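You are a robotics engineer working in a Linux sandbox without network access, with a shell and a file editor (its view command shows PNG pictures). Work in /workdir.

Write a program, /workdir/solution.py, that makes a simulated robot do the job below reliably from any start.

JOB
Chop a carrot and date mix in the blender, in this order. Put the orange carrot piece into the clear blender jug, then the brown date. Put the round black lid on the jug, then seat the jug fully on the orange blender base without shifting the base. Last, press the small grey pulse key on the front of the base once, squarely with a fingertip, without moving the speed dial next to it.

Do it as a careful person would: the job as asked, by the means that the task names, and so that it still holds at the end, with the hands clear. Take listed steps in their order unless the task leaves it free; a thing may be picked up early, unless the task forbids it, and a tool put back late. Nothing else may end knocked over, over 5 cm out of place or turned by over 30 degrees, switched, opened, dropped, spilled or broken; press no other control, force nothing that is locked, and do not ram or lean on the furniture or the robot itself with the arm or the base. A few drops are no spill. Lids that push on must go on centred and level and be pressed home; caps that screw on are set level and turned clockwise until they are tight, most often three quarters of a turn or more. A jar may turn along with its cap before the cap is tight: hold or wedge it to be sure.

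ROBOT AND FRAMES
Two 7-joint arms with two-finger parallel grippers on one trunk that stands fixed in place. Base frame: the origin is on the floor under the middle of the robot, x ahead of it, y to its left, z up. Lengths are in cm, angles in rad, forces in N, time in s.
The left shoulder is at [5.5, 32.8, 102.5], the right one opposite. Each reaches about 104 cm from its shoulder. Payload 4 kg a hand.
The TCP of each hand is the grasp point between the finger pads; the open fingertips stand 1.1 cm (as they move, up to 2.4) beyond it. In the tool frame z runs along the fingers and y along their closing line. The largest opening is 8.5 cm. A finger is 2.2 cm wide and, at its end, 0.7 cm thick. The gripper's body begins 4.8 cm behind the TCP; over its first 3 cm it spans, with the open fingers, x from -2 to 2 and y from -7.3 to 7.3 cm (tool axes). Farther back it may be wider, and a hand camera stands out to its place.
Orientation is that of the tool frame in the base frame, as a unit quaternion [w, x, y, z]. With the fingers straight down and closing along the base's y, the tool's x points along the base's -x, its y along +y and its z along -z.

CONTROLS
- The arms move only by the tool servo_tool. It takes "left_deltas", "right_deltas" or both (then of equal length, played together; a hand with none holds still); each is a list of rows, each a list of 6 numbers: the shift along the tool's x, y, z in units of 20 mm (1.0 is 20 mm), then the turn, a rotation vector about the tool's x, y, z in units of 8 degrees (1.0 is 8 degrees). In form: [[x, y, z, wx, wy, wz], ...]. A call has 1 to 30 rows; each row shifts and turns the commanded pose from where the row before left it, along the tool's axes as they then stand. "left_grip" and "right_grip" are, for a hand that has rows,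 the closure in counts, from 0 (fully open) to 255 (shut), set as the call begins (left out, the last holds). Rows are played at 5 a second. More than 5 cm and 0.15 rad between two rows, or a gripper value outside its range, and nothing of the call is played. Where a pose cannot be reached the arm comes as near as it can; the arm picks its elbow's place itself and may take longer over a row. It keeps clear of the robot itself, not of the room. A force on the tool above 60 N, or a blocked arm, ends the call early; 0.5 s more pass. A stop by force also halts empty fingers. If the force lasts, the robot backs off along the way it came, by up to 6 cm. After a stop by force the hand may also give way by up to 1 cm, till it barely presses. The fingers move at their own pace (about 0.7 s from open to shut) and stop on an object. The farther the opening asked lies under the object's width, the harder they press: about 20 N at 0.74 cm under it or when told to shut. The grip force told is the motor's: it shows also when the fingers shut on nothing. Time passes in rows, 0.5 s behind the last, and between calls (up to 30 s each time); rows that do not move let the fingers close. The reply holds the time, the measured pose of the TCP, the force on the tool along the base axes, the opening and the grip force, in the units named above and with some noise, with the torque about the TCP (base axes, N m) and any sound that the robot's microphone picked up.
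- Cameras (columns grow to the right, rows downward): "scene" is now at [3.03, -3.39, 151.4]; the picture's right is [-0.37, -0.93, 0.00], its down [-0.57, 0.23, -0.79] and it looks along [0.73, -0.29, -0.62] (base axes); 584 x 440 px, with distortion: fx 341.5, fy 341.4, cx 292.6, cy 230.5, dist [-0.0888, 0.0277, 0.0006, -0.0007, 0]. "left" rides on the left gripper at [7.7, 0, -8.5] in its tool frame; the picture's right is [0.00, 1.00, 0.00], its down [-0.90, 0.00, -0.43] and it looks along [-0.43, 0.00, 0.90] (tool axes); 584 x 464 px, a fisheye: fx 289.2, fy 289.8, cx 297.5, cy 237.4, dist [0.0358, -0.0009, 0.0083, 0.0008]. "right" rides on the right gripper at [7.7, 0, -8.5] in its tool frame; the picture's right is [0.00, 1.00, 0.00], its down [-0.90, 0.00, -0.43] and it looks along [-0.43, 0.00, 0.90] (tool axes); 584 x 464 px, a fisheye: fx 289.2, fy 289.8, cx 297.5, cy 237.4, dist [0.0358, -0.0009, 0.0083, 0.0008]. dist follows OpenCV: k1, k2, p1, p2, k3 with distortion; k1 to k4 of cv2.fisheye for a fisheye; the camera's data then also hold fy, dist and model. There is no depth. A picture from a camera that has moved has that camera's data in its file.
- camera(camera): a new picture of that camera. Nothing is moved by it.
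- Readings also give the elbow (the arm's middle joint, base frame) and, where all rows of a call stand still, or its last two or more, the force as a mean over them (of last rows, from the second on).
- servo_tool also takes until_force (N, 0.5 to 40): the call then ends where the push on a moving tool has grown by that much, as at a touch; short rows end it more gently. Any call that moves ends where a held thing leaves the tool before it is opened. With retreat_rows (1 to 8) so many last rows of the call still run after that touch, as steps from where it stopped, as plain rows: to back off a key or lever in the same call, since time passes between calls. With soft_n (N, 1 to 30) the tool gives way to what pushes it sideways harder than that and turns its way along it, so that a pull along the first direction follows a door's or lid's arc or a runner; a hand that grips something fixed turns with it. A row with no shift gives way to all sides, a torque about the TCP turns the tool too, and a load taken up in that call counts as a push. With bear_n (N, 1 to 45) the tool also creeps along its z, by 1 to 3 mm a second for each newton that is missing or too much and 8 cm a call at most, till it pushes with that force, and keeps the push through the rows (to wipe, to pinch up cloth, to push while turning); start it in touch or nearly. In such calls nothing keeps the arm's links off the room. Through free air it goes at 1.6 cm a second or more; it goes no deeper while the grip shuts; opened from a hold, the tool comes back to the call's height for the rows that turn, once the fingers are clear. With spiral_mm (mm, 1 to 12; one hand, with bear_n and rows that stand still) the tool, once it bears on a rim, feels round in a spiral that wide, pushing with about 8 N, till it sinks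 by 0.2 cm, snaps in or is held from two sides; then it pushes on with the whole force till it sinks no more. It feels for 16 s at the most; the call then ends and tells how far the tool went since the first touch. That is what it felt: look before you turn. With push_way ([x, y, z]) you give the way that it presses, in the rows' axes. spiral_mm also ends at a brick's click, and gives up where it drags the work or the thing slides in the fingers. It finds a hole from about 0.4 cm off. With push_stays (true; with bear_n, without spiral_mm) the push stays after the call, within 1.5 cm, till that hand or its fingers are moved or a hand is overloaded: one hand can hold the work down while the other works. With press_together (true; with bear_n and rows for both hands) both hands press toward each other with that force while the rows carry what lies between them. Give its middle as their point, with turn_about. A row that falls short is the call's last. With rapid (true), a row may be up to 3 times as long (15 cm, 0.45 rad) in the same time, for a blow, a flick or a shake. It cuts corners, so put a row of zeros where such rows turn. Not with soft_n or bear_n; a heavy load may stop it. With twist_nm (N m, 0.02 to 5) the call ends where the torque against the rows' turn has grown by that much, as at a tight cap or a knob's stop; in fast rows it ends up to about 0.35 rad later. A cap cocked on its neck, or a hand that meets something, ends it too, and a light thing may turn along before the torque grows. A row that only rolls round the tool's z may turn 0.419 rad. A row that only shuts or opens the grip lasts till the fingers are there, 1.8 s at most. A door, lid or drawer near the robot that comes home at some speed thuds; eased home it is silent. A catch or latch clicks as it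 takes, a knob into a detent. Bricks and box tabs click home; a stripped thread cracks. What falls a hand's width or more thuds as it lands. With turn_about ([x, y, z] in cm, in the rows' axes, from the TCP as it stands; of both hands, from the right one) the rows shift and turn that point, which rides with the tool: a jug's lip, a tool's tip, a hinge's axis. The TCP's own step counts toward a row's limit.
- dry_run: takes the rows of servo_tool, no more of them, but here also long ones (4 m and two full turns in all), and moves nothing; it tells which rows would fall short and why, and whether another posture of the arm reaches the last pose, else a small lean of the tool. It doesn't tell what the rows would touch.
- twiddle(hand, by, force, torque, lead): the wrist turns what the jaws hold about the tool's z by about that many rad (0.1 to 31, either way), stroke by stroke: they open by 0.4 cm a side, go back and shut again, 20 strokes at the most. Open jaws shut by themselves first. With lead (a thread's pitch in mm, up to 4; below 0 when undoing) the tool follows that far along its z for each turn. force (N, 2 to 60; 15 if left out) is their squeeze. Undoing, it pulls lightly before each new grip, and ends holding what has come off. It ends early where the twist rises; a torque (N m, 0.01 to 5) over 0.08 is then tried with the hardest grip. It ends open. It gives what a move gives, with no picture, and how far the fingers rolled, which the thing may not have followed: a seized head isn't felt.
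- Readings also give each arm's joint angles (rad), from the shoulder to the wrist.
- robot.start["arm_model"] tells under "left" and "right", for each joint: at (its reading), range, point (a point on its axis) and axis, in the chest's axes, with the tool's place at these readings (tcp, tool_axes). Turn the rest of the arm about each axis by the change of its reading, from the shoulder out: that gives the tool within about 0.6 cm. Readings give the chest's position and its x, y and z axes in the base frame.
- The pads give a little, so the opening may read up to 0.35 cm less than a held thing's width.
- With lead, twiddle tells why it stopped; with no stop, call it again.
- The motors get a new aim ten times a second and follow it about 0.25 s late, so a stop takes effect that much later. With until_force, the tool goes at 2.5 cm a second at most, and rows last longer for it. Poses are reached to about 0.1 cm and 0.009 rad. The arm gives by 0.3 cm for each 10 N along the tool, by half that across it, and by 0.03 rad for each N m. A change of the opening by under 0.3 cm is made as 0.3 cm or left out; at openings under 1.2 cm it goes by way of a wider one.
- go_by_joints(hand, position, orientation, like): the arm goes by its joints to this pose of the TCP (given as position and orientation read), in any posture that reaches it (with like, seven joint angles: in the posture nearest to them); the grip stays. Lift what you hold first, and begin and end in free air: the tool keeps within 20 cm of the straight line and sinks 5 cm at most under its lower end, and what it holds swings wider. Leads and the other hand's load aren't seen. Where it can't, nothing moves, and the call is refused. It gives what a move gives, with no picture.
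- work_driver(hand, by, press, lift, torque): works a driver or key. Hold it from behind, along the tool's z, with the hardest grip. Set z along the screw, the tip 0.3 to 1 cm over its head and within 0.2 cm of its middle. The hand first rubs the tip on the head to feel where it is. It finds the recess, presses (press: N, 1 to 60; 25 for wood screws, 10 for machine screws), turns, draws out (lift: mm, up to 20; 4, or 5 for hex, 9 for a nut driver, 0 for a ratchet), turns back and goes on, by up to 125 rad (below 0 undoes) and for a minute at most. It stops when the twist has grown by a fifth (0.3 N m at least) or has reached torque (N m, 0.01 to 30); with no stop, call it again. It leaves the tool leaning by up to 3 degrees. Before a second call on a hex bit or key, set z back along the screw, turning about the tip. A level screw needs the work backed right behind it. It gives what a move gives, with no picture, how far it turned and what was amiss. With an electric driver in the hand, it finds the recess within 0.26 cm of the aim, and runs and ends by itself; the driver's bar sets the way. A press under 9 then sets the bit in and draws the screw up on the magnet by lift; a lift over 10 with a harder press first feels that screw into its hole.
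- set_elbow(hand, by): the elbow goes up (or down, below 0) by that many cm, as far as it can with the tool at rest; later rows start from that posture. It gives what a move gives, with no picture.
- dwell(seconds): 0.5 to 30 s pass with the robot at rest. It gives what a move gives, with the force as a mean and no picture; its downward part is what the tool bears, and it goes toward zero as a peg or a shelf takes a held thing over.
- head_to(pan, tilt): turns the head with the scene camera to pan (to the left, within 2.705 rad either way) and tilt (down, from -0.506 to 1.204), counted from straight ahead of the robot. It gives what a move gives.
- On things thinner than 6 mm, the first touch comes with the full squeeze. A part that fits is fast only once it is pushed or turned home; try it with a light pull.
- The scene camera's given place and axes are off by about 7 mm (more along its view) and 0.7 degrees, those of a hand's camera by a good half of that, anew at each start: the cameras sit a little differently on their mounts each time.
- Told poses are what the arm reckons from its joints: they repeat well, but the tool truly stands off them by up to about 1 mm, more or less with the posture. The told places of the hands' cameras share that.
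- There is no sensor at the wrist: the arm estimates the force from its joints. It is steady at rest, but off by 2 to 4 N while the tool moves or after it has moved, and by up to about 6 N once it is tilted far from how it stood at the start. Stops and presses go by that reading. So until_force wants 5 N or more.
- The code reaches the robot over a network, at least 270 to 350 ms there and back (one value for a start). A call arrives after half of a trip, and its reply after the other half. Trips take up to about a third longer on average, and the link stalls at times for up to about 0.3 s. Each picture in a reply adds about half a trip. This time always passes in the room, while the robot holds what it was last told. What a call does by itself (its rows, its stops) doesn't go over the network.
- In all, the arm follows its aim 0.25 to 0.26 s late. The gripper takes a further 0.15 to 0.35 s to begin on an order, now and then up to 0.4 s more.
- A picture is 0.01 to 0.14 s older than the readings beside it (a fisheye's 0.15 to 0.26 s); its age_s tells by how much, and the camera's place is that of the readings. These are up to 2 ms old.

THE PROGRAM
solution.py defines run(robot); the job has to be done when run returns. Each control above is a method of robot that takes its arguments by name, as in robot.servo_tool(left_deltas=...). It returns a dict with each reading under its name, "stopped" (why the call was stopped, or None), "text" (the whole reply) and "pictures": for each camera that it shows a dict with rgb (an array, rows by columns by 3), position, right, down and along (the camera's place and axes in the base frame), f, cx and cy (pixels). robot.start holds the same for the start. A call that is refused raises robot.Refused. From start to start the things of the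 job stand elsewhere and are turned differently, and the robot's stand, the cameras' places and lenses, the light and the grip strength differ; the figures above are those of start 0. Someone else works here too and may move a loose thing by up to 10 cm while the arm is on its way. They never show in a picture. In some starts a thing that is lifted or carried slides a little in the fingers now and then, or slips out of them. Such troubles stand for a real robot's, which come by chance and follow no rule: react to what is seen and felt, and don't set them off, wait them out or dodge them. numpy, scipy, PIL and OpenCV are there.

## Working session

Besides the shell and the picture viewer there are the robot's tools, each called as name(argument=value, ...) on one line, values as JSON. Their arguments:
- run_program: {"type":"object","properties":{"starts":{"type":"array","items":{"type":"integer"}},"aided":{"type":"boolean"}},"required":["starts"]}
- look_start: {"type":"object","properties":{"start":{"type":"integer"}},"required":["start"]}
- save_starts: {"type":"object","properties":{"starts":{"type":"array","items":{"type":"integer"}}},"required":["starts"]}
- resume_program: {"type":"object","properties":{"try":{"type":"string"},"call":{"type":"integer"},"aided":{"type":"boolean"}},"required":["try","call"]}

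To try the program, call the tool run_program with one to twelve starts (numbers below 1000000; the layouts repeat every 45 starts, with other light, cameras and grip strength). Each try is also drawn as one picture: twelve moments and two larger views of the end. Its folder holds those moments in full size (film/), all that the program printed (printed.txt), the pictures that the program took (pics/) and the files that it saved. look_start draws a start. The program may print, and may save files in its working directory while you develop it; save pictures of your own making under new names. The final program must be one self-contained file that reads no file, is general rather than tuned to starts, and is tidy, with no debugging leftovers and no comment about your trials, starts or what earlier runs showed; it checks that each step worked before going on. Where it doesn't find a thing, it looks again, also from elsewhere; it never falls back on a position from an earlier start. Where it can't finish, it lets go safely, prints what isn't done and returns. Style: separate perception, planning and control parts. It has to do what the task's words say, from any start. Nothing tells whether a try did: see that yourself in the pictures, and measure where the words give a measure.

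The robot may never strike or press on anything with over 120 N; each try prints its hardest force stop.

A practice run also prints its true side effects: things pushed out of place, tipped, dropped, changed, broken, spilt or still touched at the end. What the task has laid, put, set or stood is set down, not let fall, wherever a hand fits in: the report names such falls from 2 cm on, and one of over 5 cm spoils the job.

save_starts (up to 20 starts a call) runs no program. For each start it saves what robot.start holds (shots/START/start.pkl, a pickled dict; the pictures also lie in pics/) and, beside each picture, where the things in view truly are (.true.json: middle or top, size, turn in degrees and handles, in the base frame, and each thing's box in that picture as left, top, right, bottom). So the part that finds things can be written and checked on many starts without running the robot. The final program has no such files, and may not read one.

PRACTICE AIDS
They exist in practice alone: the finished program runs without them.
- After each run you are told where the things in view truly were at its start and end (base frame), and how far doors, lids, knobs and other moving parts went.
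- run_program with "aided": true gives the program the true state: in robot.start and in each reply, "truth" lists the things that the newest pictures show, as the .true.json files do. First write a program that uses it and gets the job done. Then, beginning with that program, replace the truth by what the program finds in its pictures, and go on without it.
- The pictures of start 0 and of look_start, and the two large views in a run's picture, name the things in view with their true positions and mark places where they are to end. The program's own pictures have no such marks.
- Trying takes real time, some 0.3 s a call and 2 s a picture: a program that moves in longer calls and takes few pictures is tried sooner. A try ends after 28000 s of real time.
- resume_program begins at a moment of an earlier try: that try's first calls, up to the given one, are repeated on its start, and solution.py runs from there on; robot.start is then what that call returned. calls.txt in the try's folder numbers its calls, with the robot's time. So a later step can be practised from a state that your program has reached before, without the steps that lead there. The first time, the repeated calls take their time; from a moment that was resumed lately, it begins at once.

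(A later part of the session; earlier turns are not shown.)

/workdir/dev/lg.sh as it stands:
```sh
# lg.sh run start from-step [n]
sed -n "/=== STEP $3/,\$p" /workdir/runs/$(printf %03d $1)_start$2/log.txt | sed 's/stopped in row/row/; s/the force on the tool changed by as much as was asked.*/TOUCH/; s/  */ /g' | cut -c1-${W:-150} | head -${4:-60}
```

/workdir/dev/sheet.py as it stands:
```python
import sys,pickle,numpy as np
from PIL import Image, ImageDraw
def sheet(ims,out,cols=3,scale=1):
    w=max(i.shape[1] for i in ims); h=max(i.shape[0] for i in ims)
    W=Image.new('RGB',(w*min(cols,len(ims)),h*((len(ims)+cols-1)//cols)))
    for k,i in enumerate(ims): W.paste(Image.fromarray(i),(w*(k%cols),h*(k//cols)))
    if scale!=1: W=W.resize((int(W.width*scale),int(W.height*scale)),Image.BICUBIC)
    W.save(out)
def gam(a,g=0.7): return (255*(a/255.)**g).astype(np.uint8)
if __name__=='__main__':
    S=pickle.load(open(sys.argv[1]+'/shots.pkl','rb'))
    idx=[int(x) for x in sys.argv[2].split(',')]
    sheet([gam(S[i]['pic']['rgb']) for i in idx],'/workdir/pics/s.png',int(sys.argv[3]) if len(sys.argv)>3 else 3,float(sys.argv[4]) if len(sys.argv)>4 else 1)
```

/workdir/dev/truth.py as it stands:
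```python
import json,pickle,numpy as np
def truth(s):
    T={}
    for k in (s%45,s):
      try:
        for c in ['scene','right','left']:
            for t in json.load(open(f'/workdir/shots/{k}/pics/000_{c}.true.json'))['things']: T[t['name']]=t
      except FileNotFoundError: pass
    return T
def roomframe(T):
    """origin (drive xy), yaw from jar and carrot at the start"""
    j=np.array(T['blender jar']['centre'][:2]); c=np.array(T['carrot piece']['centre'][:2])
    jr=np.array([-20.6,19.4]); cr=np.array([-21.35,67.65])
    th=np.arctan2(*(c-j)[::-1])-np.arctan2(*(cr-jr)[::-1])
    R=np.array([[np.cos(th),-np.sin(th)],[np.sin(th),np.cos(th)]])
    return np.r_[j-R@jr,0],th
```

run_program(starts=[1,2], aided=true)

```text
start 1: the program ran to its end; ended at 409 s after 142 calls; force stops 3, the hardest at 62 N; side effects: none; picture: runs/021_start1/film.png
truly, at the start (base frame, cm): carrot piece middle [61.1, -1.4, 86.3], turned 175.0 degrees; blender jar middle [57.4, -49.5, 97.5], turned 130.0 degrees; date middle [66.8, 8.9, 85.8], turned 158.0 degrees; blender lid middle [60.0, -18.9, 87.5], turned 83.0 degrees; blender pulse key middle [65.3, -73.7, 96.4], slid to -0.0 (shut 0.0, open 0.4); blender speed dial middle [65.2, -67.5, 95.7], turned to 0.0 degrees (shut 0.0, open 100.0); blender beater middle [59.1, -48.1, 88.0], turned to -0.0 degrees (shut 0.0, open 360.0); faceted water tumbler middle [76.2, 35.4, 93.8], turned 175.0 degrees; juicer switch middle [73.4, -45.5, 91.5], turned to -0.0 degrees (shut 0.0, open 44.0)
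truly, at the end (base frame, cm): carrot piece middle [60.0, -45.3, 90.4], turned 9.0 degrees; blender jar middle [57.4, -49.5, 97.5], turned 129.0 degrees; date middle [56.9, -48.7, 87.5], turned 0.0 degrees; blender lid middle [59.7, -19.0, 87.6], turned 82.0 degrees; blender jar mouth top [59.1, -48.1, 109.9], turned 129.0 degrees; blender drive top [76.1, -70.7, 101.5], turned -95.0 degrees; blender speed dial middle [65.2, -67.5, 95.7], turned to 0.0 degrees (shut 0.0, open 100.0); steel table spoon middle [76.2, -12.5, 94.1], turned -5.0 degrees; steel table spoon middle [79.4, -17.8, 94.1], turned 67.0 degrees; steel table spoon middle [80.4, -7.9, 94.1], turned -77.0 degrees; cutlery basket middle [81.5, -13.0, 91.5], turned 175.0 degrees; steel table spoon middle [85.4, -16.4, 94.0], turned 139.0 degrees; steel table spoon middle [86.0, -10.3, 94.0], turned -149.0 degrees; centrifugal juicer middle [79.9, -37.6, 102.9], turned -95.0 degrees; blender beater middle [59.1, -48.1, 88.0], turned to 13.1 degrees (shut 0.0, open 360.0); juicer switch middle [73.4, -45.5, 91.5], turned to -0.0 degrees (shut 0.0, open 44.0)
truly, parts that move: blender pulse key slides from 0 (shut) to 4 (open) mm: -0 at the start, -0 to -0 on the way, -0 at the end; blender speed dial turns from 0 (shut) to 100 (open) degrees: 0 at the start, 0 to 0 on the way, 0 at the end; blender beater turns from 0 (shut) to 360 (open) degrees: -0 at the start, -0 to 18.3 on the way, 13.1 at the end; juicer switch turns from 0 (shut) to 44 (open) degrees: -0 at the start, -0 to -0 on the way, -0 at the end
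Trouble: the lid is not home.
Trouble: the lid is not home.
Trouble: the right arm met something.
Trouble: the right arm met something.
Trouble: the right arm met something.
Not done: put the lid on; seat the jug on the base; press the pulse key; take the hand away.
t 409 real 1032 cpu 31 pics 45

start 2: the program ran to its end; ended at 354 s after 145 calls; force stops 0; side effects: none; picture: runs/021_start2/film.png
truly, at the start (base frame, cm): carrot piece middle [29.8, 51.0, 86.3], turned -133.0 degrees; blender jar middle [65.9, 19.0, 97.5], turned -178.0 degrees; date middle [43.2, 47.0, 85.8], turned -154.0 degrees; blender lid middle [49.5, 36.1, 87.5], turned -133.0 degrees; blender jar mouth top [65.8, 21.2, 109.9], turned -178.0 degrees; blender drive top [94.1, 21.0, 101.5], turned -43.0 degrees; blender speed dial middle [84.9, 14.3, 95.7], turned to 0.0 degrees (shut 0.0, open 100.0); 10 litre water bottle middle [72.5, -27.7, 108.0], turned -133.0 degrees; 20 litre water bottle middle [50.2, -35.7, 111.0], turned -133.0 degrees; steel table spoon middle [47.7, 56.3, 94.1], turned 48.0 degrees; steel table spoon middle [53.9, 55.7, 94.1], turned 119.0 degrees; steel table spoon middle [46.6, 62.4, 94.1], turned -24.0 degrees; cutlery basket middle [51.3, 60.2, 91.5], turned -133.0 degrees; steel table spoon middle [56.4, 61.3, 94.0], turned -169.0 degrees; deep plastic bowl middle [62.1, -58.2, 115.4], turned -133.0 degrees; dish liquid bottle middle [34.3, -44.2, 102.9], turned -103.0 degrees
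truly, at the end (base frame, cm): carrot piece middle [96.7, 20.1, 105.0], turned -21.0 degrees; blender jar middle [94.5, 18.9, 114.0], turned -172.0 degrees; date middle [91.0, 23.3, 104.2], turned -136.0 degrees; blender lid middle [94.0, 21.2, 127.8], turned -115.0 degrees; blender pulse key middle [89.9, 10.6, 96.4], slid to -0.0 (shut 0.0, open 0.4); blender speed dial middle [84.9, 14.3, 95.7], turned to 0.0 degrees (shut 0.0, open 100.0); 10 litre water bottle middle [72.5, -27.7, 108.0], turned -133.0 degrees; 20 litre water bottle middle [50.2, -35.7, 111.0], turned -133.0 degrees; juicer switch middle [72.4, 34.1, 91.5], turned to -0.0 degrees (shut 0.0, open 44.0); centrifugal juicer middle [70.0, 44.1, 102.9], turned -43.0 degrees; blender beater middle [94.1, 21.1, 104.5], turned to 11963.4 degrees (shut 0.0, open 360.0); blender middle [94.0, 21.0, 93.9], turned -43.0 degrees; deep plastic bowl middle [62.1, -58.2, 115.4], turned -133.0 degrees; dish liquid bottle middle [34.3, -44.2, 102.9], turned -103.0 degrees; two-tier dish rack middle [62.1, -58.2, 102.6], turned -133.0 degrees; steel table spoon middle [47.7, 56.3, 94.1], turned 48.0 degrees
truly, parts that move: blender speed dial turns from 0 (shut) to 100 (open) degrees: 0 at the start, 0 to 0 on the way, 0 at the end; blender beater turns from 0 (shut) to 360 (open) degrees: -0 at the start, -0 to 11963.4 on the way, 11963.4 at the end; juicer switch turns from 0 (shut) to 44 (open) degrees: -0 at the start, -0 to -0 on the way, -0 at the end; blender pulse key slides from 0 (shut) to 4 (open) mm: -0 at the start, -0 to 2.6 on the way, -0 at the end
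Done.
t 354 real 870 cpu 31 pics 40
```

```bash
cd /workdir; W=210 sh dev/lg.sh 21 1 put_lid_on 150
```

```text
 89 === STEP put_lid_on
 89 plan R cost 0.26 (0.15) lead 3 route None yaw -14 pitch 72 [ 0.03 0.5 -0.56 1.56 0.59 1.01 -1.15]
 95 R servo 19 [-23.4 50.6 13. ] F [ 1.6 -0.7 -1. ] w 2.32
 98 R servo 7 _grip=0 [-23.4 50.6 13.1] F [ 1.6 -0.7 -1. ] w 8.47
 98 PIC 14 right eye [-18.9 49.6 22.9]
 98 see 14 r lid s0.84 n48 err [-0.07 -0.11 0.02]
 104 R servo 19 force=8.0 [-20.6 50. 5.4] F [ 0.6 -1.3 -0.1] w 8.47
 107 R servo 7 _grip=255 [-20.6 50. 5.5] F [ 0. -1.7 2.6] w 5.83
 109 R servo 5 [-20.7 50. 10.2] F [ 1.4 -0.3 -2.7] w 5.83
 109 plan R cost 0.77 (0.03) lead 3 route None yaw -24 pitch 71 [ 0.2 0.62 -0.52 0.59 0.6 1.8 -0.94]
 113 R servo 13 [-17.4 50.1 35.4] F [ 1.3 0.9 -0.8] w 5.83
 113 PIC 15 right eye [-13.2 48.3 45.2]
 113 see 15 r jug s0.87 n117 err [-0.08 -0.13 0.02] -0deg
 120 R servo 21 [-19. 20.9 35.3] F [-0.4 -0.4 -2.8] w 5.83
 120 PIC 16 right eye [-14.8 19.1 45.2]
 120 HELD 16 find_held_lid s0.86 n39 err [-0.12 0.05 -0.17] tilt 3.2/0
 123 R servo 7 [-18.6 20.7 33.2] F [ 1.1 0.5 -2.8] w 5.83
 123 PIC 17 scene eye [-79. 59.4 66.6]
 123 see 17 s jug s0.76 n144 err [-0.06 -0.04 -0.05] 0deg
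 123 PIC 18 right eye [-15.4 19.5 43.5]
 123 HELD 18 find_held_lid s0.76 n39 err [ 0.01 -0.01 -0.05] tilt 6.9/7
 131 R servo 27 force=8.0 [-18.8 20.9 29.6] F [-0.1 0.1 -0.6] w 5.83
 134 R servo 19 force=12.0 [-18.8 20.9 29.3] F [0. 0.2 1. ] w 5.83 !! row 11 (right hand): TOUCH
 137 R servo 7 _grip=0 [-18.8 20.9 29.3] F [0. 0.4 0.8] w 8.51
 139 R servo 7 [-21.1 22. 36.9] F [ 0.9 -0.2 -0.4] w 8.51
 139 plan R cost 0.09 (0.00) lead 1 route None yaw 35 pitch 53 [-1.22 0.21 -0.25 1.25 -0.57 1.63 -1.7 ]
 144 R servo 20 [-34.7 9.6 37.4] F [ 1.2 -0.2 -0.4] w 8.51
 144 PIC 19 right eye [-43.3 3.4 39.6]
 144 plan R cost 0.06 (0.04) lead 1 route None yaw 35 pitch 60 [-1.05 0.25 -0.26 1.06 -0.43 1.69 -1.9 ]
 147 R servo 3 [-32.2 11.5 39.7] F [1.6 0.5 0.2] w 8.51
 147 PIC 20 right eye [-40.5 5.4 43.1]
 147 plan R cost 0.08 (0.04) lead 1 route None yaw 35 pitch 47 [-1.33 0.21 -0.21 1.4 -0.7 1.6 -1.49]
 150 R servo 4 [-37. 8.2 34.9] F [ 1.9 0.1 -1.5] w 8.51
 150 PIC 21 right eye [-45.7 1.8 35.5]
 150 PRINT Trouble: the lid is not home.
 150 plan R cost 0.54 (0.42) lead 1 route None yaw -34 pitch 72 [-0.44 0.39 -0.51 0.91 0.39 1.63 -0.64]
 156 R servo 19 [-20.8 22.3 36.6] F [ 1. -0.9 -0.5] w 8.51
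 156 PIC 22 right eye [-16.9 19.7 46.4]
 156 see 22 r base s0.64 n141 err [-0.22 0.06 0.13] -0deg
 156 see 22 r jug none
 156 see 22 r lid s0.81 n48 err [-0.09 -0.08 -0.06] tilt 0.4/0
 161 R servo 17 force=8.0 [-18.7 20.8 29.2] F [ 0.5 -0.1 -0.1] w 8.51
 164 R servo 7 _grip=255 [-18.7 20.8 29.3] F [ 1.1 -0.6 1.8] w 5.83
 166 R servo 5 [-18.8 20.8 33.9] F [ 1.2 0.5 -1.6] w 5.83
 166 plan R cost 0.79 (0.03) lead 3 route None yaw -25 pitch 71 [ 0.2 0.62 -0.51 0.58 0.6 1.81 -0.93]
 170 R servo 13 [-17.6 50. 35.4] F [ 1.5 0.4 -1.1] w 5.83
 170 PIC 23 right eye [-13.3 48.2 45.2]
 170 see 23 r jug s0.83 n120 err [-0.09 -0.1 0.04] -0deg
 177 R servo 21 [-18.7 20.9 35.6] F [ 1.3 0. -1.7] w 5.83
 177 PIC 24 right eye [-14.4 19.3 45.5]
 177 HELD 24 find_held_lid s0.78 n39 err [-0.11 0.02 -0.03] tilt 2.8/1
 180 R servo 8 [-18.5 20.7 33.1] F [ 1.3 -0.7 -0.4] w 5.83
 180 PIC 25 scene eye [-79. 59.3 66.6]
 180 see 25 s jug s0.76 n144 err [-0.04 -0.06 -0.07] 1deg
 180 PIC 26 right eye [-15.5 19.5 43.5]
 180 HELD 26 find_held_lid s0.77 n39 err [-0.02 -0.05 -0.06] tilt 8.3/8
 188 R servo 26 force=8.0 [-18.6 20.9 29.7] F [ 0.3 0.6 -0.5] w 5.83
 192 R servo 20 force=26.0 [-18.7 20.9 29.3] F [ 0.5 -0.2 1. ] w 5.83 !! row 19 (right hand): TOUCH
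 195 R servo 7 _grip=0 [-18.7 20.9 29.2] F [0.3 0. 0.8] w 8.51
 197 R servo 7 [-20.9 21.9 36.9] F [ 0.1 0.3 -0.6] w 8.51
 197 plan R cost 0.09 (0.00) lead 1 route None yaw 35 pitch 53 [-1.21 0.21 -0.24 1.25 -0.58 1.63 -1.69]
 202 R servo 20 [-34.7 9.7 37.5] F [0.6 0.3 0.2] w 8.51
 202 PIC 27 right eye [-43.3 3.4 39.6]
 202 plan R cost 0.06 (0.04) lead 1 route None yaw 35 pitch 60 [-1.04 0.25 -0.24 1.06 -0.43 1.7 -1.9 ]
 205 R servo 3 [-32.2 11.4 39.6] F [ 0.5 0.5 -0.1] w 8.51
 205 PIC 28 right eye [-40.6 5.3 43. ]
 205 plan R cost 0.07 (0.04) lead 1 route None yaw 35 pitch 47 [-1.31 0.21 -0.18 1.4 -0.71 1.6 -1.48]
 208 R servo 4 [-36.9 8.1 34.9] F [ 0.3 -0.2 0.2] w 8.51
 208 PIC 29 right eye [-45.7 1.7 35.7]
 208 PRINT Trouble: the lid is not home.
 208 plan R cost 0.54 (0.42) lead 1 route None yaw -34 pitch 72 [-0.46 0.4 -0.55 0.91 0.41 1.63 -0.65]
 213 R servo 19 [-20.8 22.3 36.7] F [ 0.6 -0.2 -1.6] w 8.51
 213 PIC 30 right eye [-16.9 19.8 46.5]
 213 see 30 r base s0.65 n141 err [-0.2 0.04 0.15] -0deg
 213 see 30 r jug none
 213 see 30 r lid s0.83 n48 err [-0.03 0.03 -0.02] tilt 0.3/0
 219 R servo 17 force=8.0 [-18.8 20.9 29.1] F [ 0.9 -0.4 -1.4] w 8.51
 222 R servo 7 _grip=255 [-18.8 20.9 29.3] F [ 0.8 -0.8 0.9] w 5.87
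 223 R servo 5 [-18.8 21. 33.9] F [ 0.8 0.4 -1.3] w 5.87
 223 plan R cost 0.75 (0.03) lead 3 route None yaw -24 pitch 72 [ 0.2 0.62 -0.51 0.58 0.59 1.81 -0.94]
 228 R servo 13 [-17.5 50. 35.4] F [ 1.8 -0.5 -1.9] w 5.87
 228 PIC 31 right eye [-13.3 48.1 45.3]
 228 see 31 r jug s0.87 n118 err [-0.14 -0.11 0.01] -0deg
 234 R servo 21 [-19. 20.9 35.5] F [ 1.8 0.9 -1. ] w 5.83
 234 PIC 32 right eye [-14.8 19. 45.4]
 234 HELD 32 find_held_lid s0.72 n39 err [-0.04 0. -0.09] tilt 0.2/0
 238 R servo 10 [-19. 20.8 33. ] F [ 0.9 0.1 -1.3] w 5.83
 238 PIC 33 scene eye [-79.1 59.2 66.6]
 238 see 33 s jug s0.74 n144 err [-0.05 -0.05 -0.05] 0deg
 238 PIC 34 right eye [-16.3 19.8 43.5]
 238 HELD 34 find_held_lid s0.76 n39 err [-0.06 0.01 -0.11] tilt 9.9/10
 245 R servo 24 force=8.0 [-18.9 20.8 29.7] F [ 0. 0.9 -0.9] w 5.83
 250 R servo 20 force=40.0 [-18.9 20.9 29.3] F [-0.4 0.1 23.5] w 5.83
 254 R servo 20 force=40.0 [-18.9 20.9 29.3] F [-3. -0.5 46.8] w 5.83
 259 R servo 22 force=40.0 [-18.7 20.9 29.3] F [0.3 2.4 1.3] w 5.87 !! stops so far: 1, the hardest at 61 N row 16 (right hand): the force on the tool passed its limit at 61 N (the readings are from after the s
 259 PRINT Trouble: the right arm met something.
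 261 R servo 7 [-18.9 20.8 35.2] F [ 0.9 -0.3 -0.4] w 5.87 !! stops so far: 1, the hardest at 61 N
 261 plan R cost 0.16 (0.00) lead 3 route None yaw -34 pitch 71 [ 0.14 0.62 -0.45 1.48 0.65 1.06 -1.52]
 266 R servo 21 [-21. 49.8 8.5] F [1.4 0.8 0.4] w 5.83 !! stops so far: 1, the hardest at 61 N
 270 R servo 14 force=13.6 [-20.9 50. 5.5] F [ 0.3 -0.4 3.7] w 5.83 !! stops so far: 1, the hardest at 61 N
 273 R servo 7 _grip=20 [-20.9 50. 5.4] F [ 1. 0. -0.5] w 7.85 !! stops so far: 1, the hardest at 61 N
 275 R servo 8 [-23.5 51.8 15. ] F [ 0.5 0.6 -1.5] w 7.85 !! stops so far: 1, the hardest at 61 N
 275 plan R cost 0.20 (0.15) lead 1 route None yaw -14 pitch 72 [ 0.02 0.5 -0.59 1.56 0.61 1.02 -1.16]
 277 R servo 4 [-23.3 50.7 12.9] F [ 1.7 -0.5 0.4] w 7.85 !! stops so far: 1, the hardest at 61 N
 280 R servo 7 _grip=0 [-23.3 50.7 12.9] F [ 1.6 -0.4 0.4] w 8.51 !! stops so far: 1, the hardest at 61 N
 280 PIC 35 right eye [-18.7 49.7 22.7]
 280 see 35 r lid s0.85 n48 err [-0.1 -0.09 -0.08]
 285 R servo 18 force=8.0 [-20.9 50. 5.4] F [ 0. 0. -0.6] w 8.51 !! stops so far: 1, the hardest at 61 N
 288 R servo 7 _grip=255 [-20.9 50. 5.5] F [0.1 0.2 1.1] w 5.83 !! stops so far: 1, the hardest at 61 N
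 290 R servo 5 [-20.9 49.9 10.3] F [ 1.1 -0.4 -1.8] w 5.83 !! stops so far: 1, the hardest at 61 N
 290 plan R cost 0.74 (0.03) lead 3 route None yaw -24 pitch 71 [ 0.18 0.62 -0.57 0.6 0.63 1.8 -0.95]
 294 R servo 13 [-17.6 50. 35.3] F [ 0.6 -0.5 -1.7] w 5.83 !! stops so far: 1, the hardest at 61 N
 294 PIC 36 right eye [-13.3 48.2 45.2]
 294 see 36 r jug s0.86 n120 err [-0.11 -0.13 -0.04] -0deg
 301 R servo 21 [-18.8 20.9 35.4] F [ 1. -1.8 -2.2] w 5.83 !! stops so far: 1, the hardest at 61 N
 301 PIC 37 right eye [-14.7 19.1 45.3]
 301 HELD 37 find_held_lid s0.81 n39 err [-0.09 0. -0.11] tilt 2.3/0
 304 R servo 8 [-18.7 20.8 33.1] F [ 2. -0.1 -1.2] w 5.83 !! stops so far: 1, the hardest at 61 N
 304 PIC 38 scene eye [-79.1 59.2 66.6]
 304 see 38 s jug s0.74 n144 err [-0.04 -0.03 -0.03] 0deg
 304 PIC 39 right eye [-15.7 19.7 43.5]
 304 HELD 39 find_held_lid s0.76 n39 err [-0.01 0.02 -0.03] tilt 7.7/8
 312 R servo 26 force=8.0 [-18.8 20.8 29.6] F [-0.5 0.3 0. ] w 5.83 !! stops so far: 1, the hardest at 61 N
 317 R servo 20 force=40.0 [-18.8 20.8 29.3] F [-1.5 -0.6 25.4] w 5.83 !! stops so far: 1, the hardest at 61 N
 322 R servo 21 force=40.0 [-18.8 20.9 29.3] F [-1.9 -2.4 50. ] w 5.83 !! stops so far: 1, the hardest at 61 N
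 325 R servo 21 force=40.0 [-18.8 20.9 29.3] F [-0.1 0.3 1.5] w 5.83 !! stops so far: 2, the hardest at 61 N row 12 (right hand): the force on the tool passed its limit at 61 N (the readings are from after the 
 325 PRINT Trouble: the right arm met something.
 328 R servo 7 [-18.8 20.8 35.2] F [ 0.8 0.2 -0.7] w 5.83 !! stops so far: 2, the hardest at 61 N
 328 plan R cost 0.10 (0.00) lead 3 route None yaw -14 pitch 71 [ 0.02 0.59 -0.55 1.58 0.68 0.92 -1.2 ]
 333 R servo 21 [-21.1 49.9 8.6] F [ 0.4 0.7 -2.4] w 5.83 !! stops so far: 2, the hardest at 61 N
 337 R servo 14 force=13.6 [-20.9 49.9 5.6] F [ 1.3 -0.1 4.9] w 5.83 !! stops so far: 2, the hardest at 61 N
 340 R servo 7 _grip=20 [-21. 49.9 5.6] F [ 1.8 0.1 -0.4] w 7.92 !! stops so far: 2, the hardest at 61 N
 343 R servo 8 [-24. 50.7 14.9] F [ 0.9 -1.1 -1.1] w 7.92 !! stops so far: 2, the hardest at 61 N
 343 plan R cost 0.18 (0.15) lead 1 route None yaw -14 pitch 72 [ 0.02 0.5 -0.59 1.56 0.61 1.02 -1.16]
 344 R servo 2 [-23.2 50.6 12.9] F [ 0.5 0. -0.8] w 7.92 !! stops so far: 2, the hardest at 61 N
 347 R servo 7 _grip=0 [-23.3 50.6 13. ] F [ 0.3 0.2 -0.9] w 8.51 !! stops so far: 2, the hardest at 61 N
 347 PIC 40 right eye [-18.8 49.5 22.9]
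 347 see 40 r lid s0.85 n48 err [-0.01 -0.08 -0.07]
 353 R servo 19 force=8.0 [-20.9 49.9 5.4] F [1.1 0.2 0.1] w 8.51 !! stops so far: 2, the hardest at 61 N
 356 R servo 7 _grip=255 [-20.9 49.9 5.5] F [1.7 0.8 3.7] w 5.83 !! stops so far: 2, the hardest at 61 N
 358 R servo 5 [-21. 49.8 10.3] F [ 0.5 -0.5 -1.2] w 5.83 !! stops so far: 2, the hardest at 61 N
 358 plan R cost 0.76 (0.03) lead 3 route None yaw -24 pitch 71 [ 0.18 0.62 -0.57 0.6 0.62 1.8 -0.95]
 362 R servo 13 [-17.6 50. 35.2] F [ 1.3 -0.1 -0.5] w 5.83 !! stops so far: 2, the hardest at 61 N
 362 PIC 41 right eye [-13.3 48.2 45.1]
 362 see 41 r jug s0.83 n118 err [-0.14 -0.21 -0.1 ] -0deg
 368 R servo 21 [-19. 20.6 35.2] F [ 0.8 0.6 -0.3] w 5.83 !! stops so far: 2, the hardest at 61 N
 368 PIC 42 right eye [-14.7 18.8 45.1]
 368 HELD 42 find_held_lid s0.82 n39 err [-0.08 0.09 -0.12] tilt 2.5/0
 371 R servo 8 [-18.6 20.7 33. ] F [ 0.6 -0.9 -1.4] w 5.83 !! stops so far: 2, the hardest at 61 N
 371 PIC 43 scene eye [-79.1 59.2 66.6]
```

View /workdir/runs/021_start2/film.png

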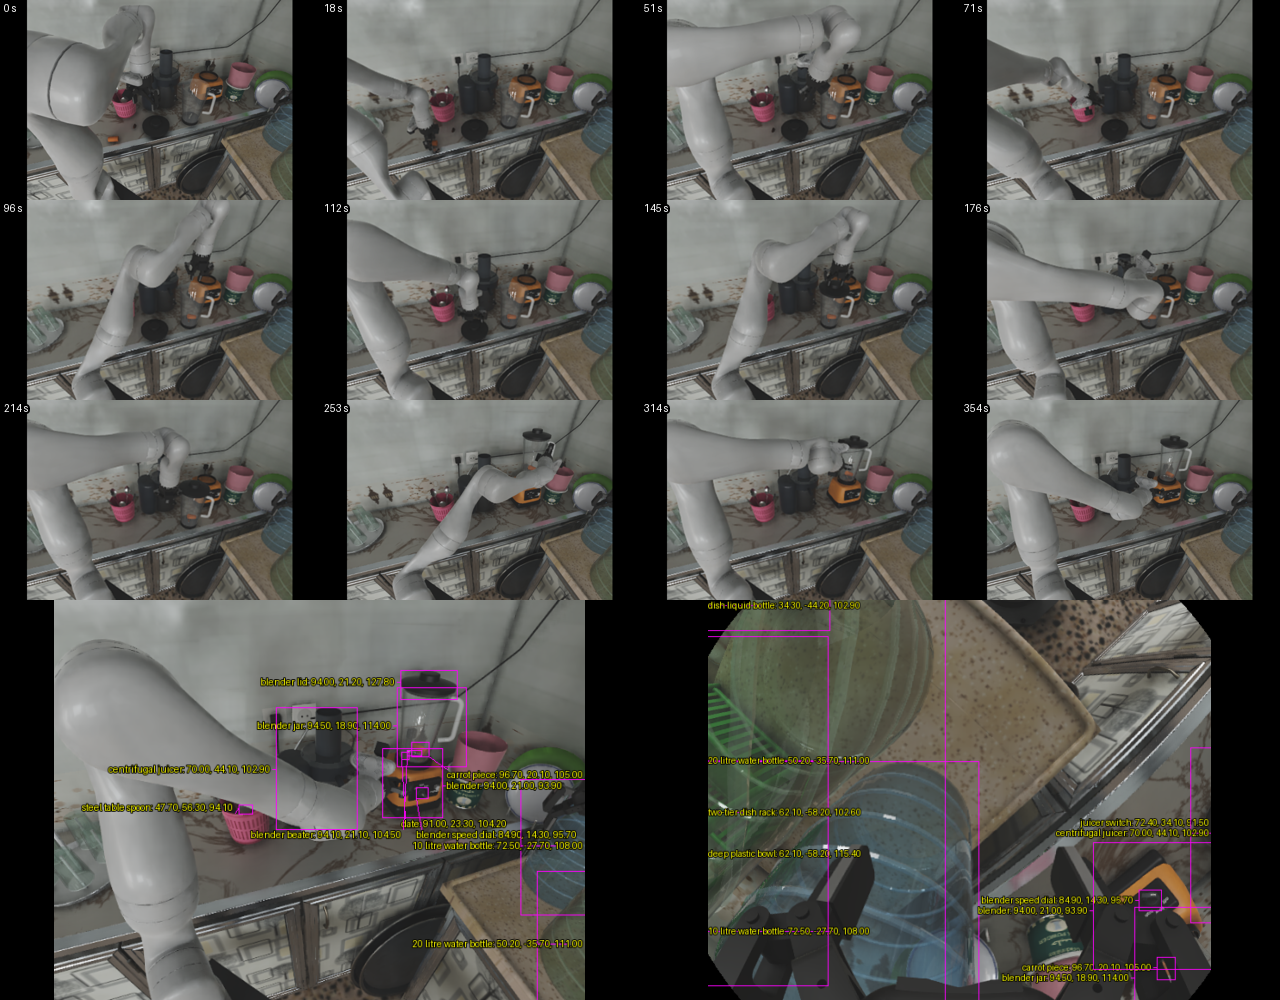

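```bash
cd /workdir/dev && cat lib.py | head -80; W=200 sh lg.sh 21 2 seat_jug 130
```

```text
import glob,pickle,json,sys,os
for _f in sorted(glob.glob('/workdir/src/*.py')): exec(compile(open(_f).read(),_f,'exec'))
from sheet import sheet,gam
from truth import truth,roomframe
np.set_printoptions(precision=2,suppress=True,linewidth=170)
def st(k): return pickle.load(open(f'/workdir/shots/{k}/start.pkl','rb'))
STARTS=list(range(45))+[45,47,71,90,116]
def tp(state,h):
    w,x,y,z=state[h+'_orientation']; return Pose(np.array(state[h+'_position'],float),Rotation.from_quat([x,y,z,w]).as_matrix())
def u8(v,g=.6): return gam(np.clip(v.rgb,0,255),g).copy()
def draw(v,items,k=2,crop=None,g=.6,size=None):
    """items: (outline,pose[,colour])"""
    P=[]
    for it in items:
        e=it[0](it[1].local(v.eye)); p,n,s=e.pictured(v,it[1]); P.append((p[s],it[2] if len(it)>2 else (0,255,0)))
    im=u8(v,g); o=np.zeros(2)
    if crop is not None:
        if np.isscalar(crop):
            a=np.vstack([p for p,_ in P]) if sum(len(p) for p,_ in P) else np.array([[0,0],[580,460]]); c=(a.min(0)+a.max(0))/2; r=(a.max(0)-a.min(0)).max()/2+crop; crop=(c[0]-r,c[1]-r,c[0]+r,c[1]+r)
        o=np.array(crop[:2],float); wh=np.array(crop[2:])-o
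    else: wh=np.array(im.shape[1::-1])
    if size: k=size/wh.max()
    im=cv2.warpAffine(im,np.array([[k,0,-k*o[0]],[0,k,-k*o[1]]],float),tuple(np.round(wh*k).astype(int)),flags=cv2.INTER_CUBIC)
    for p,c in P:
        for u in (p-o)*k: cv2.circle(im,(int(u[0]*16),int(u[1]*16)),16,c,-1,cv2.LINE_AA,4)
    return im
ERR0={'right':Pose(np.array([-.11,-.035,-.4]),turn(np.array([-.5,.1,-.33])/100)),'left':Pose(np.array([.46,.48,.28]),turn(np.array([-.38,.15,.46])/100)),'scene':Pose(np.zeros(3))}
def shots(r): return pickle.load(open(glob.glob(f'/workdir/runs/{r}_*')[0]+'/shots.pkl','rb'))
def view0(s): return View(s['pic'],told_camera(s['pic'])@ERR0[s['cam']])
def circ(r,h,n=60):
    a=np.arange(n)*2*np.pi/n; E=Edges(heading(a)*r+UP*h,heading(a+np.pi/2),heading(a)); return lambda eye:E
def TP_(T,name):
    t=T[name]; c=np.array(t['centre'] if 'centre' in t else t['top'],float); y=t['yaw']*DEG
    if name=='blender jar': y+=np.pi/2; return Pose.upright(c-2.3*heading(y)-UP*12.55,y)
    if name=='blender drive': return Pose.upright(c-UP*16.6,y+np.pi/2)
    return Pose.upright(c-UP*{'blender lid':2.6,'carrot piece':1.4,'date':.9}[name],y)

class Shot:
    def __init__(s,d):
        s.__dict__.update(d); P=lambda x: None if x is None else Pose(*x)
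        s.things={k:P(v) for k,v in d['things'].items()}; s.tools={k:P(v) for k,v in d['tools'].items()}; s.frame=P(d['frame']); s.camera=P(d['camera'])
    @property
    def picture(s): return dict(s.pic,rgb=cv2.imdecode(s.pic['rgb'],1))
    @property
    def view(s): return View(s.picture,s.camera,s.white,s.blockers)
    @property
    def kitchen(s):
        K=Kitchen(); s.frame and K.lay_out(s.frame); K.things=dict(s.things); K.lidded=s.lidded; return K
    def true(s,n):
        T=s.allT
        if n=='jug' and 'blender beater' in s.T: return Pose.upright(np.array(T['blender beater']['centre'])-3.1*UP,(T['blender jar']['yaw']+90)*DEG)
        return TP_(T,{'base':'blender drive','jug':'blender jar','lid':'blender lid','carrot':'carrot piece','date':'date'}[n])
def rec(r): return [Shot(d) for d in shots('%03d'%int(r))]
def rec(r,k=None):
    return [Shot(d) for d in pickle.load(open(glob.glob('/workdir/runs/%03d_start%s'%(int(r),'*' if k is None else k))[0]+'/shots.pkl','rb'))]
def true_jug(T):
    if 'blender jar' not in T or 'blender jar mouth' not in T: return None
    y=(T['blender jar']['yaw']+90)*DEG; m=np.array(T['blender jar mouth']['top']); c=np.array(T['blender jar']['centre'])
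    z=UP
    for _ in range(4):
        x=unit(heading(y)-z*(heading(y)@z)); z=unit(m-T['blender beater']['centre']) if 'blender beater' in T else unit(m-(c-2.3*x))
    return Pose(m-25*z,np.column_stack([x,np.cross(z,x),z]))
 162 === STEP seat_jug
 167 L servo 7 _grip=255 [-23.6 42.6 34.9] F [ 0.4 -0.4 -0.3] w 0.0
 167 plan L cost 0.96 (0.28) lead None route 3 yaw -42 pitch -2 [ 0.85 0.41 0.03 2.24 2.19 1.3 -1.08]
 170 L JOINTS err 0.04 q [ 0.4 -0.02 0.35 1.93 0.06 1.19 -2.01] [-30.3 50.7 18. ] F [ 1.4 -0.6 0. ] w 0.0
 176 L JOINTS err 0.07 q [ 0.85 0.08 0.21 2.01 1.62 1.2 -1.45] [-18.1 35. 40.1] F [-1.7 -2.3 1. ] w 0.0
 178 L JOINTS err 0.02 q [ 0.85 0.41 0.03 2.24 2.19 1.3 -1.08] [-30.5 20.7 29.6] F [-2.4 -1.2 0.8] w 0.0
 178 plan L cost 0.30 (0.28) lead 1 route None yaw -42 pitch -2 [ 0.83 0.41 0.01 2.24 2.19 1.3 -1.07]
 180 L servo 2 [-30.6 20.8 29.5] F [-0.9 -1.9 0. ] w 0.0
 180 PIC 23 left eye [-42.5 21.3 28.6]
 180 see 23 l base s0.92 n143 at [-0.4 -0.5 -0.1] yaw 47 tilt 0.0
 180 see 23 l jug none
 180 PIC 24 scene eye [-74. 56.8 66.4]
 180 see 24 s base s0.77 n125 err [ 0.17 0.76 -0.7 ] 1deg
 180 plan L cost 0.11 (0.00) lead 1 route None yaw -17 pitch 66 [ 0.47 0.38 -0.07 1.07 0.39 1.49 -1.04]
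 187 L servo 20 [-27.8 24.3 32.5] F [ 0. -0.1 0.1] w 0.0
 190 L servo 7 _grip=0 [-27.8 24.3 32.5] F [-0.1 0.1 0.1] w 8.51
 190 PIC 25 left eye [-24.5 23.4 44. ]
 190 see 25 l base s0.67 n135 err [ 0.22 -0.01 0.05] 1deg
 190 see 25 l jug s0.47 n96 nohandle err [0.28 0.04 0.14] -0deg
 195 L servo 7 _grip=255 [-28. 24.2 32.5] F [-0.2 0.1 0.2] w 0.0
 195 plan L cost 0.40 (0.28) lead 3 route None yaw -42 pitch -2 [ 0.83 0.4 0.02 2.23 2.19 1.29 -1.07]
 200 L servo 22 [-30.4 20.8 29.8] F [-1.6 -1.9 -0.2] w 0.0
 200 PIC 26 left eye [-42.4 21.3 28.9]
 200 see 26 l base s0.93 n143 err [ 0.29 -0.53 -0.06] 1deg
 200 see 26 l jug none
 200 plan L cost 0.10 (0.00) lead 1 route None yaw -17 pitch 66 [ 0.35 0.11 0.08 1.64 0.32 1.12 -0.91]
 206 L servo 20 [-23. 38. 25.7] F [ 0.9 -0.3 -0.2] w 0.0
 209 L servo 7 _grip=0 [-23. 38. 25.7] F [ 0.9 -1.1 -0.5] w 8.51
 209 PIC 27 left eye [-19.6 37. 37.2]
 209 see 27 l jug s0.69 n91 nohandle err [0.26 0.03 0.2 ] -0deg
 214 L servo 7 _grip=255 [-23. 38. 25.7] F [ 0.9 -1.1 -0.2] w 0.0
 214 plan L cost 0.48 (0.28) lead 3 route None yaw -42 pitch -2 [ 0.74 0.41 -0.1 2.23 2.19 1.33 -1.03]
 221 L servo 28 [-30.2 21.1 29.9] F [-1.2 -1.3 -1.4] w 0.0
 221 PIC 28 left eye [-42.1 21.5 28.9]
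 221 see 28 l base s0.92 n143 err [ 0.3 -0.48 -0.06] 1deg
 221 see 28 l jug s0.62 n116 err [ 0.72 -0.39 0.09] -3deg
 225 L servo 11 [-28.8 19.7 15.8] F [-2.7 -1.5 0.1] w 0.0
 225 PIC 29 left eye [-40.8 20.8 14.9]
 225 see 29 l base s0.91 n110 err [ 0.03 -0.52 0.06] 0deg
 225 see 29 l jug s0.56 n150 err [ 0.1 -0.32 -0.16] 0deg
 230 L servo 13 force=8.0 [-25. 15.4 15.8] F [-2.5 -0.6 0.1] w 0.0
 233 L servo 7 _grip=45 [-25. 15.5 15.8] F [-2.7 -0.7 0.3] w 7.07
 234 L servo 4 force=8.0 [-24.1 14.5 15.8] F [-1.6 -0.7 0.9] w 7.07
 237 L servo 7 _grip=0 [-24.1 14.5 16. ] F [-0.7 -0.4 4. ] w 8.28
 237 PIC 30 left eye [-36. 14.6 15. ]
 237 HELD 30 find_hooked_jug s0.71 n78 err [-0.28 -0.23 0. ] -1deg
 241 L servo 15 [-24. 14.5 17.7] F [-1.3 -1.7 -5.5] w 8.47
 243 L servo 3 [-23.9 14.6 17.9] F [-1.7 -1.8 -6.5] w 8.47
 243 PIC 31 left eye [-35.8 14.8 16.5]
 243 HELD 31 find_hooked_jug s0.69 n77 err [-0.02 0.2 0.03] -1deg tilt 0.2/1
 243 see 31 l base s0.89 n110 err [ 0.06 -0.5 0.05] 0deg
 250 L servo 30 [-10.9 -2.7 36.6] F [-2.4 0.2 -5.8] w 8.47
 252 L servo 6 [-5.1 -6.6 36.8] F [-1.4 -1.8 -6.7] w 8.47
 252 PIC 32 scene eye [-74. 56.6 66.4]
 252 see 32 s base s0.97 n74 at [ 0.5 1.2 -0.2] yaw 48 tilt 0.0
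 252 PIC 33 left eye [-17. -6.3 35.5]
 252 HELD 33 find_hooked_jug s0.65 n80 err [0.16 0.19 0.11] -1deg tilt 0.1/1
 255 L servo 5 [-5.3 -6.1 35.3] F [-1.4 -2.2 -6.8] w 8.47
 258 L servo 9 force=13.6 [-5.1 -6. 34. ] F [-0.3 -3.4 4.1] w 8.44
 260 L servo 4 force=13.6 [-5.1 -6. 33.9] F [-0.7 -1.9 8.1] w 8.36
 261 L servo 4 force=13.6 [-5.2 -6. 33.8] F [-2.6 -0.1 10.1] w 8.32
 264 L servo 7 [-5.4 -6.4 35.1] F [-2.8 -1.1 -4.8] w 8.51
 266 L servo 5 [-5.2 -6.1 36.8] F [-1.5 -2.2 -6.1] w 8.51
 266 PIC 34 left eye [-17.1 -5.8 35.4]
 266 HELD 34 find_hooked_jug s0.68 n81 err [0.07 0.34 0.15] -0deg tilt 0.2/2
 268 L servo 5 [-4.4 -6.9 35.4] F [-0.2 -1.7 -6.1] w 8.51
 271 L servo 9 force=13.6 [-4.5 -7. 34. ] F [-1.7 -3.2 2.8] w 8.47
 272 L servo 3 force=13.6 [-4.5 -6.9 33.9] F [-1.4 -2.7 5.4] w 8.4
 274 L servo 7 [-4.4 -7. 36. ] F [-1.2 -2.3 -5.4] w 8.47
 276 L servo 3 [-4.5 -6.9 36.9] F [-2.3 -1.9 -5.1] w 8.47
 276 PIC 35 left eye [-16.4 -6.6 35.6]
 276 HELD 35 find_hooked_jug s0.56 n84 err [0.52 0.38 0.02] -2deg tilt 0.4/3
 279 L servo 7 [-6.3 -5.1 35.4] F [-1.6 -1.7 -6.9] w 8.47
 281 L servo 9 force=13.6 [-6.1 -5. 34. ] F [-1. -1.6 1.5] w 8.47
 283 L servo 4 force=13.6 [-6.2 -5.1 33.9] F [-1.5 -1.6 5.3] w 8.4
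 285 L servo 7 [-6.3 -5.3 35.9] F [-0.8 -1.9 -6.3] w 8.59
 287 L servo 4 [-6.2 -5.1 36.9] F [ 0. -1.7 -6.2] w 8.59
 287 PIC 36 left eye [-18.1 -4.8 35.3]
 287 HELD 36 find_hooked_jug s0.52 n82 err [0.78 0.55 0.13] -3deg tilt 1.0/2
 289 L servo 5 [-4.8 -5.4 35.9] F [-0.9 -1.2 -5.4] w 8.59
 292 L servo 9 force=13.6 [-4.8 -5.5 34.4] F [ 1. -2. 1.1] w 8.44
 293 L servo 3 force=13.6 [-4.8 -5.4 33.4] F [-1.3 -1.8 -5.1] w 8.59
 295 L servo 4 force=13.6 [-4.9 -5.5 34.2] F [-1.8 -1.4 -5.9] w 8.59
 297 L servo 5 force=13.6 [-4.8 -5.4 33.5] F [-2.2 -2.9 -3.1] w 8.55
 298 L servo 3 force=13.6 [-4.9 -5.4 33.1] F [-2.5 -3.9 0. ] w 8.55
 301 L servo 7 [-4.2 -6.1 32.5] F [-2.8 -1.7 3. ] w 8.47
 303 L servo 7 _grip=75 [-4.2 -6.2 32.2] F [-1. -1. 0.5] w 6.0
 305 L servo 4 [-5.1 -5.4 32.2] F [-0.4 -2.6 0.4] w 6.0
 308 L servo 7 _grip=210 [-5.1 -5.4 32.3] F [-0.4 -2.6 0.2] w 1.48
 310 L servo 5 [-9.2 -1.5 32. ] F [-0.7 -2. -0.2] w 1.48
 310 plan L cost 0.08 (0.00) lead 1 route None yaw -47 pitch 25 [ 0.09 0.15 -0.31 1.68 1.07 0.43 -1.16]
 314 L servo 16 [-18. 19.3 37.7] F [-0.2 -1.7 1.1] w 1.48
 317 L servo 7 _grip=0 [-18. 19.3 37.7] F [-0.1 -1.8 1. ] w 8.51
 317 PIC 37 left eye [-21. 22.9 48.7]
 317 SITS True [ 0.38 0.14 -0.07] tilt 0.5 [('blender lid', [94.0, 21.2, 127.8], 0), ('blender jar mouth', [94.1, 21.1, 126.5], None), ('blender drive', [94.1, 21.0, 101.5], None)]
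 317 === STEP pulse
 321 L servo 7 _grip=255 [-18. 19.3 37.7] F [-0.2 -1.8 1. ] w 0.0
 321 plan L cost 1.42 (1.06) lead 1 route None yaw -13 pitch 0 [ 0.73 1.39 -0.04 0.63 1.71 1.37 -2.03]
 325 L servo 13 [-20.2 -3.5 11.6] F [-2.1 -2.4 0.2] w 0.0
 325 PIC 38 left eye [-29. -1.2 19.4]
 325 see 38 l base s0.98 n113 at [0.4 0.3 0.1] yaw 47 tilt 0.0
 325 see 38 l jug s0.85 n81 nohandle err [ 0.1 -1.2 0. ] -1deg tilt 1.4/0
 329 L servo 11 [-15.7 -3.4 11.5] F [-1.2 -2. -0.9] w 0.0
 329 PIC 39 left eye [-24.6 -1.2 19.3]
 329 see 39 l base s0.95 n95 at [-0.1 0. 0. ] yaw 48 tilt 0.0
 329 see 39 l jug s0.83 n79 nohandle err [-0.75 -0.27 -0.07] -1deg tilt 1.6/0
 333 L servo 11 [-13.7 -3.5 11.6] F [-2.2 -1.8 0.6] w 0.0
 335 L servo 3 [-13.7 -3.5 11.6] F [-2.3 -1.8 0.6] w 0.0
 336 L servo 3 [-13.6 -3.4 11.6] F [-2.5 -1.8 0.7] w 0.0
 337 L servo 3 [-13.5 -3.5 11.6] F [-2.1 -1.6 0.7] w 0.0
 339 L servo 3 [-13.4 -3.5 11.6] F [-2.5 -3.3 0.7] w 0.0
 340 L servo 3 [-13.3 -3.5 11.6] F [-3. -4.2 0.4] w 0.0
 342 L servo 3 [-13.2 -3.5 11.6] F [-3.3 -4.3 0.9] w 0.0
 343 L servo 3 [-13.2 -3.5 11.6] F [-3.9 -4.5 0.8] w 0.0 !! heard: click
 345 L servo 6 [-14.1 -3.4 11.6] F [-2.8 -1.7 0.1] w 0.0
 347 L servo 6 [-20.3 -3.3 11.6] F [-1.9 -2. -0.5] w 0.0
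 347 === STEP stand_back
 347 plan L cost 0.12 (0.00) lead 1 route None yaw -48 pitch 15 [ 0.5 0.19 0.1 2.19 2.44 0.62 -2.67]
 351 L servo 12 [-20.8 23.1 27.7] F [ 0.5 -1.2 0.2] w 0.0
 354 L servo 7 _grip=0 [-20.9 23.1 27.7] F [ 0.3 -1.2 -0.1] w 8.47
 354 PRINT Done.
 354 PRINT t 354 real 870 cpu 31 pics 40
```

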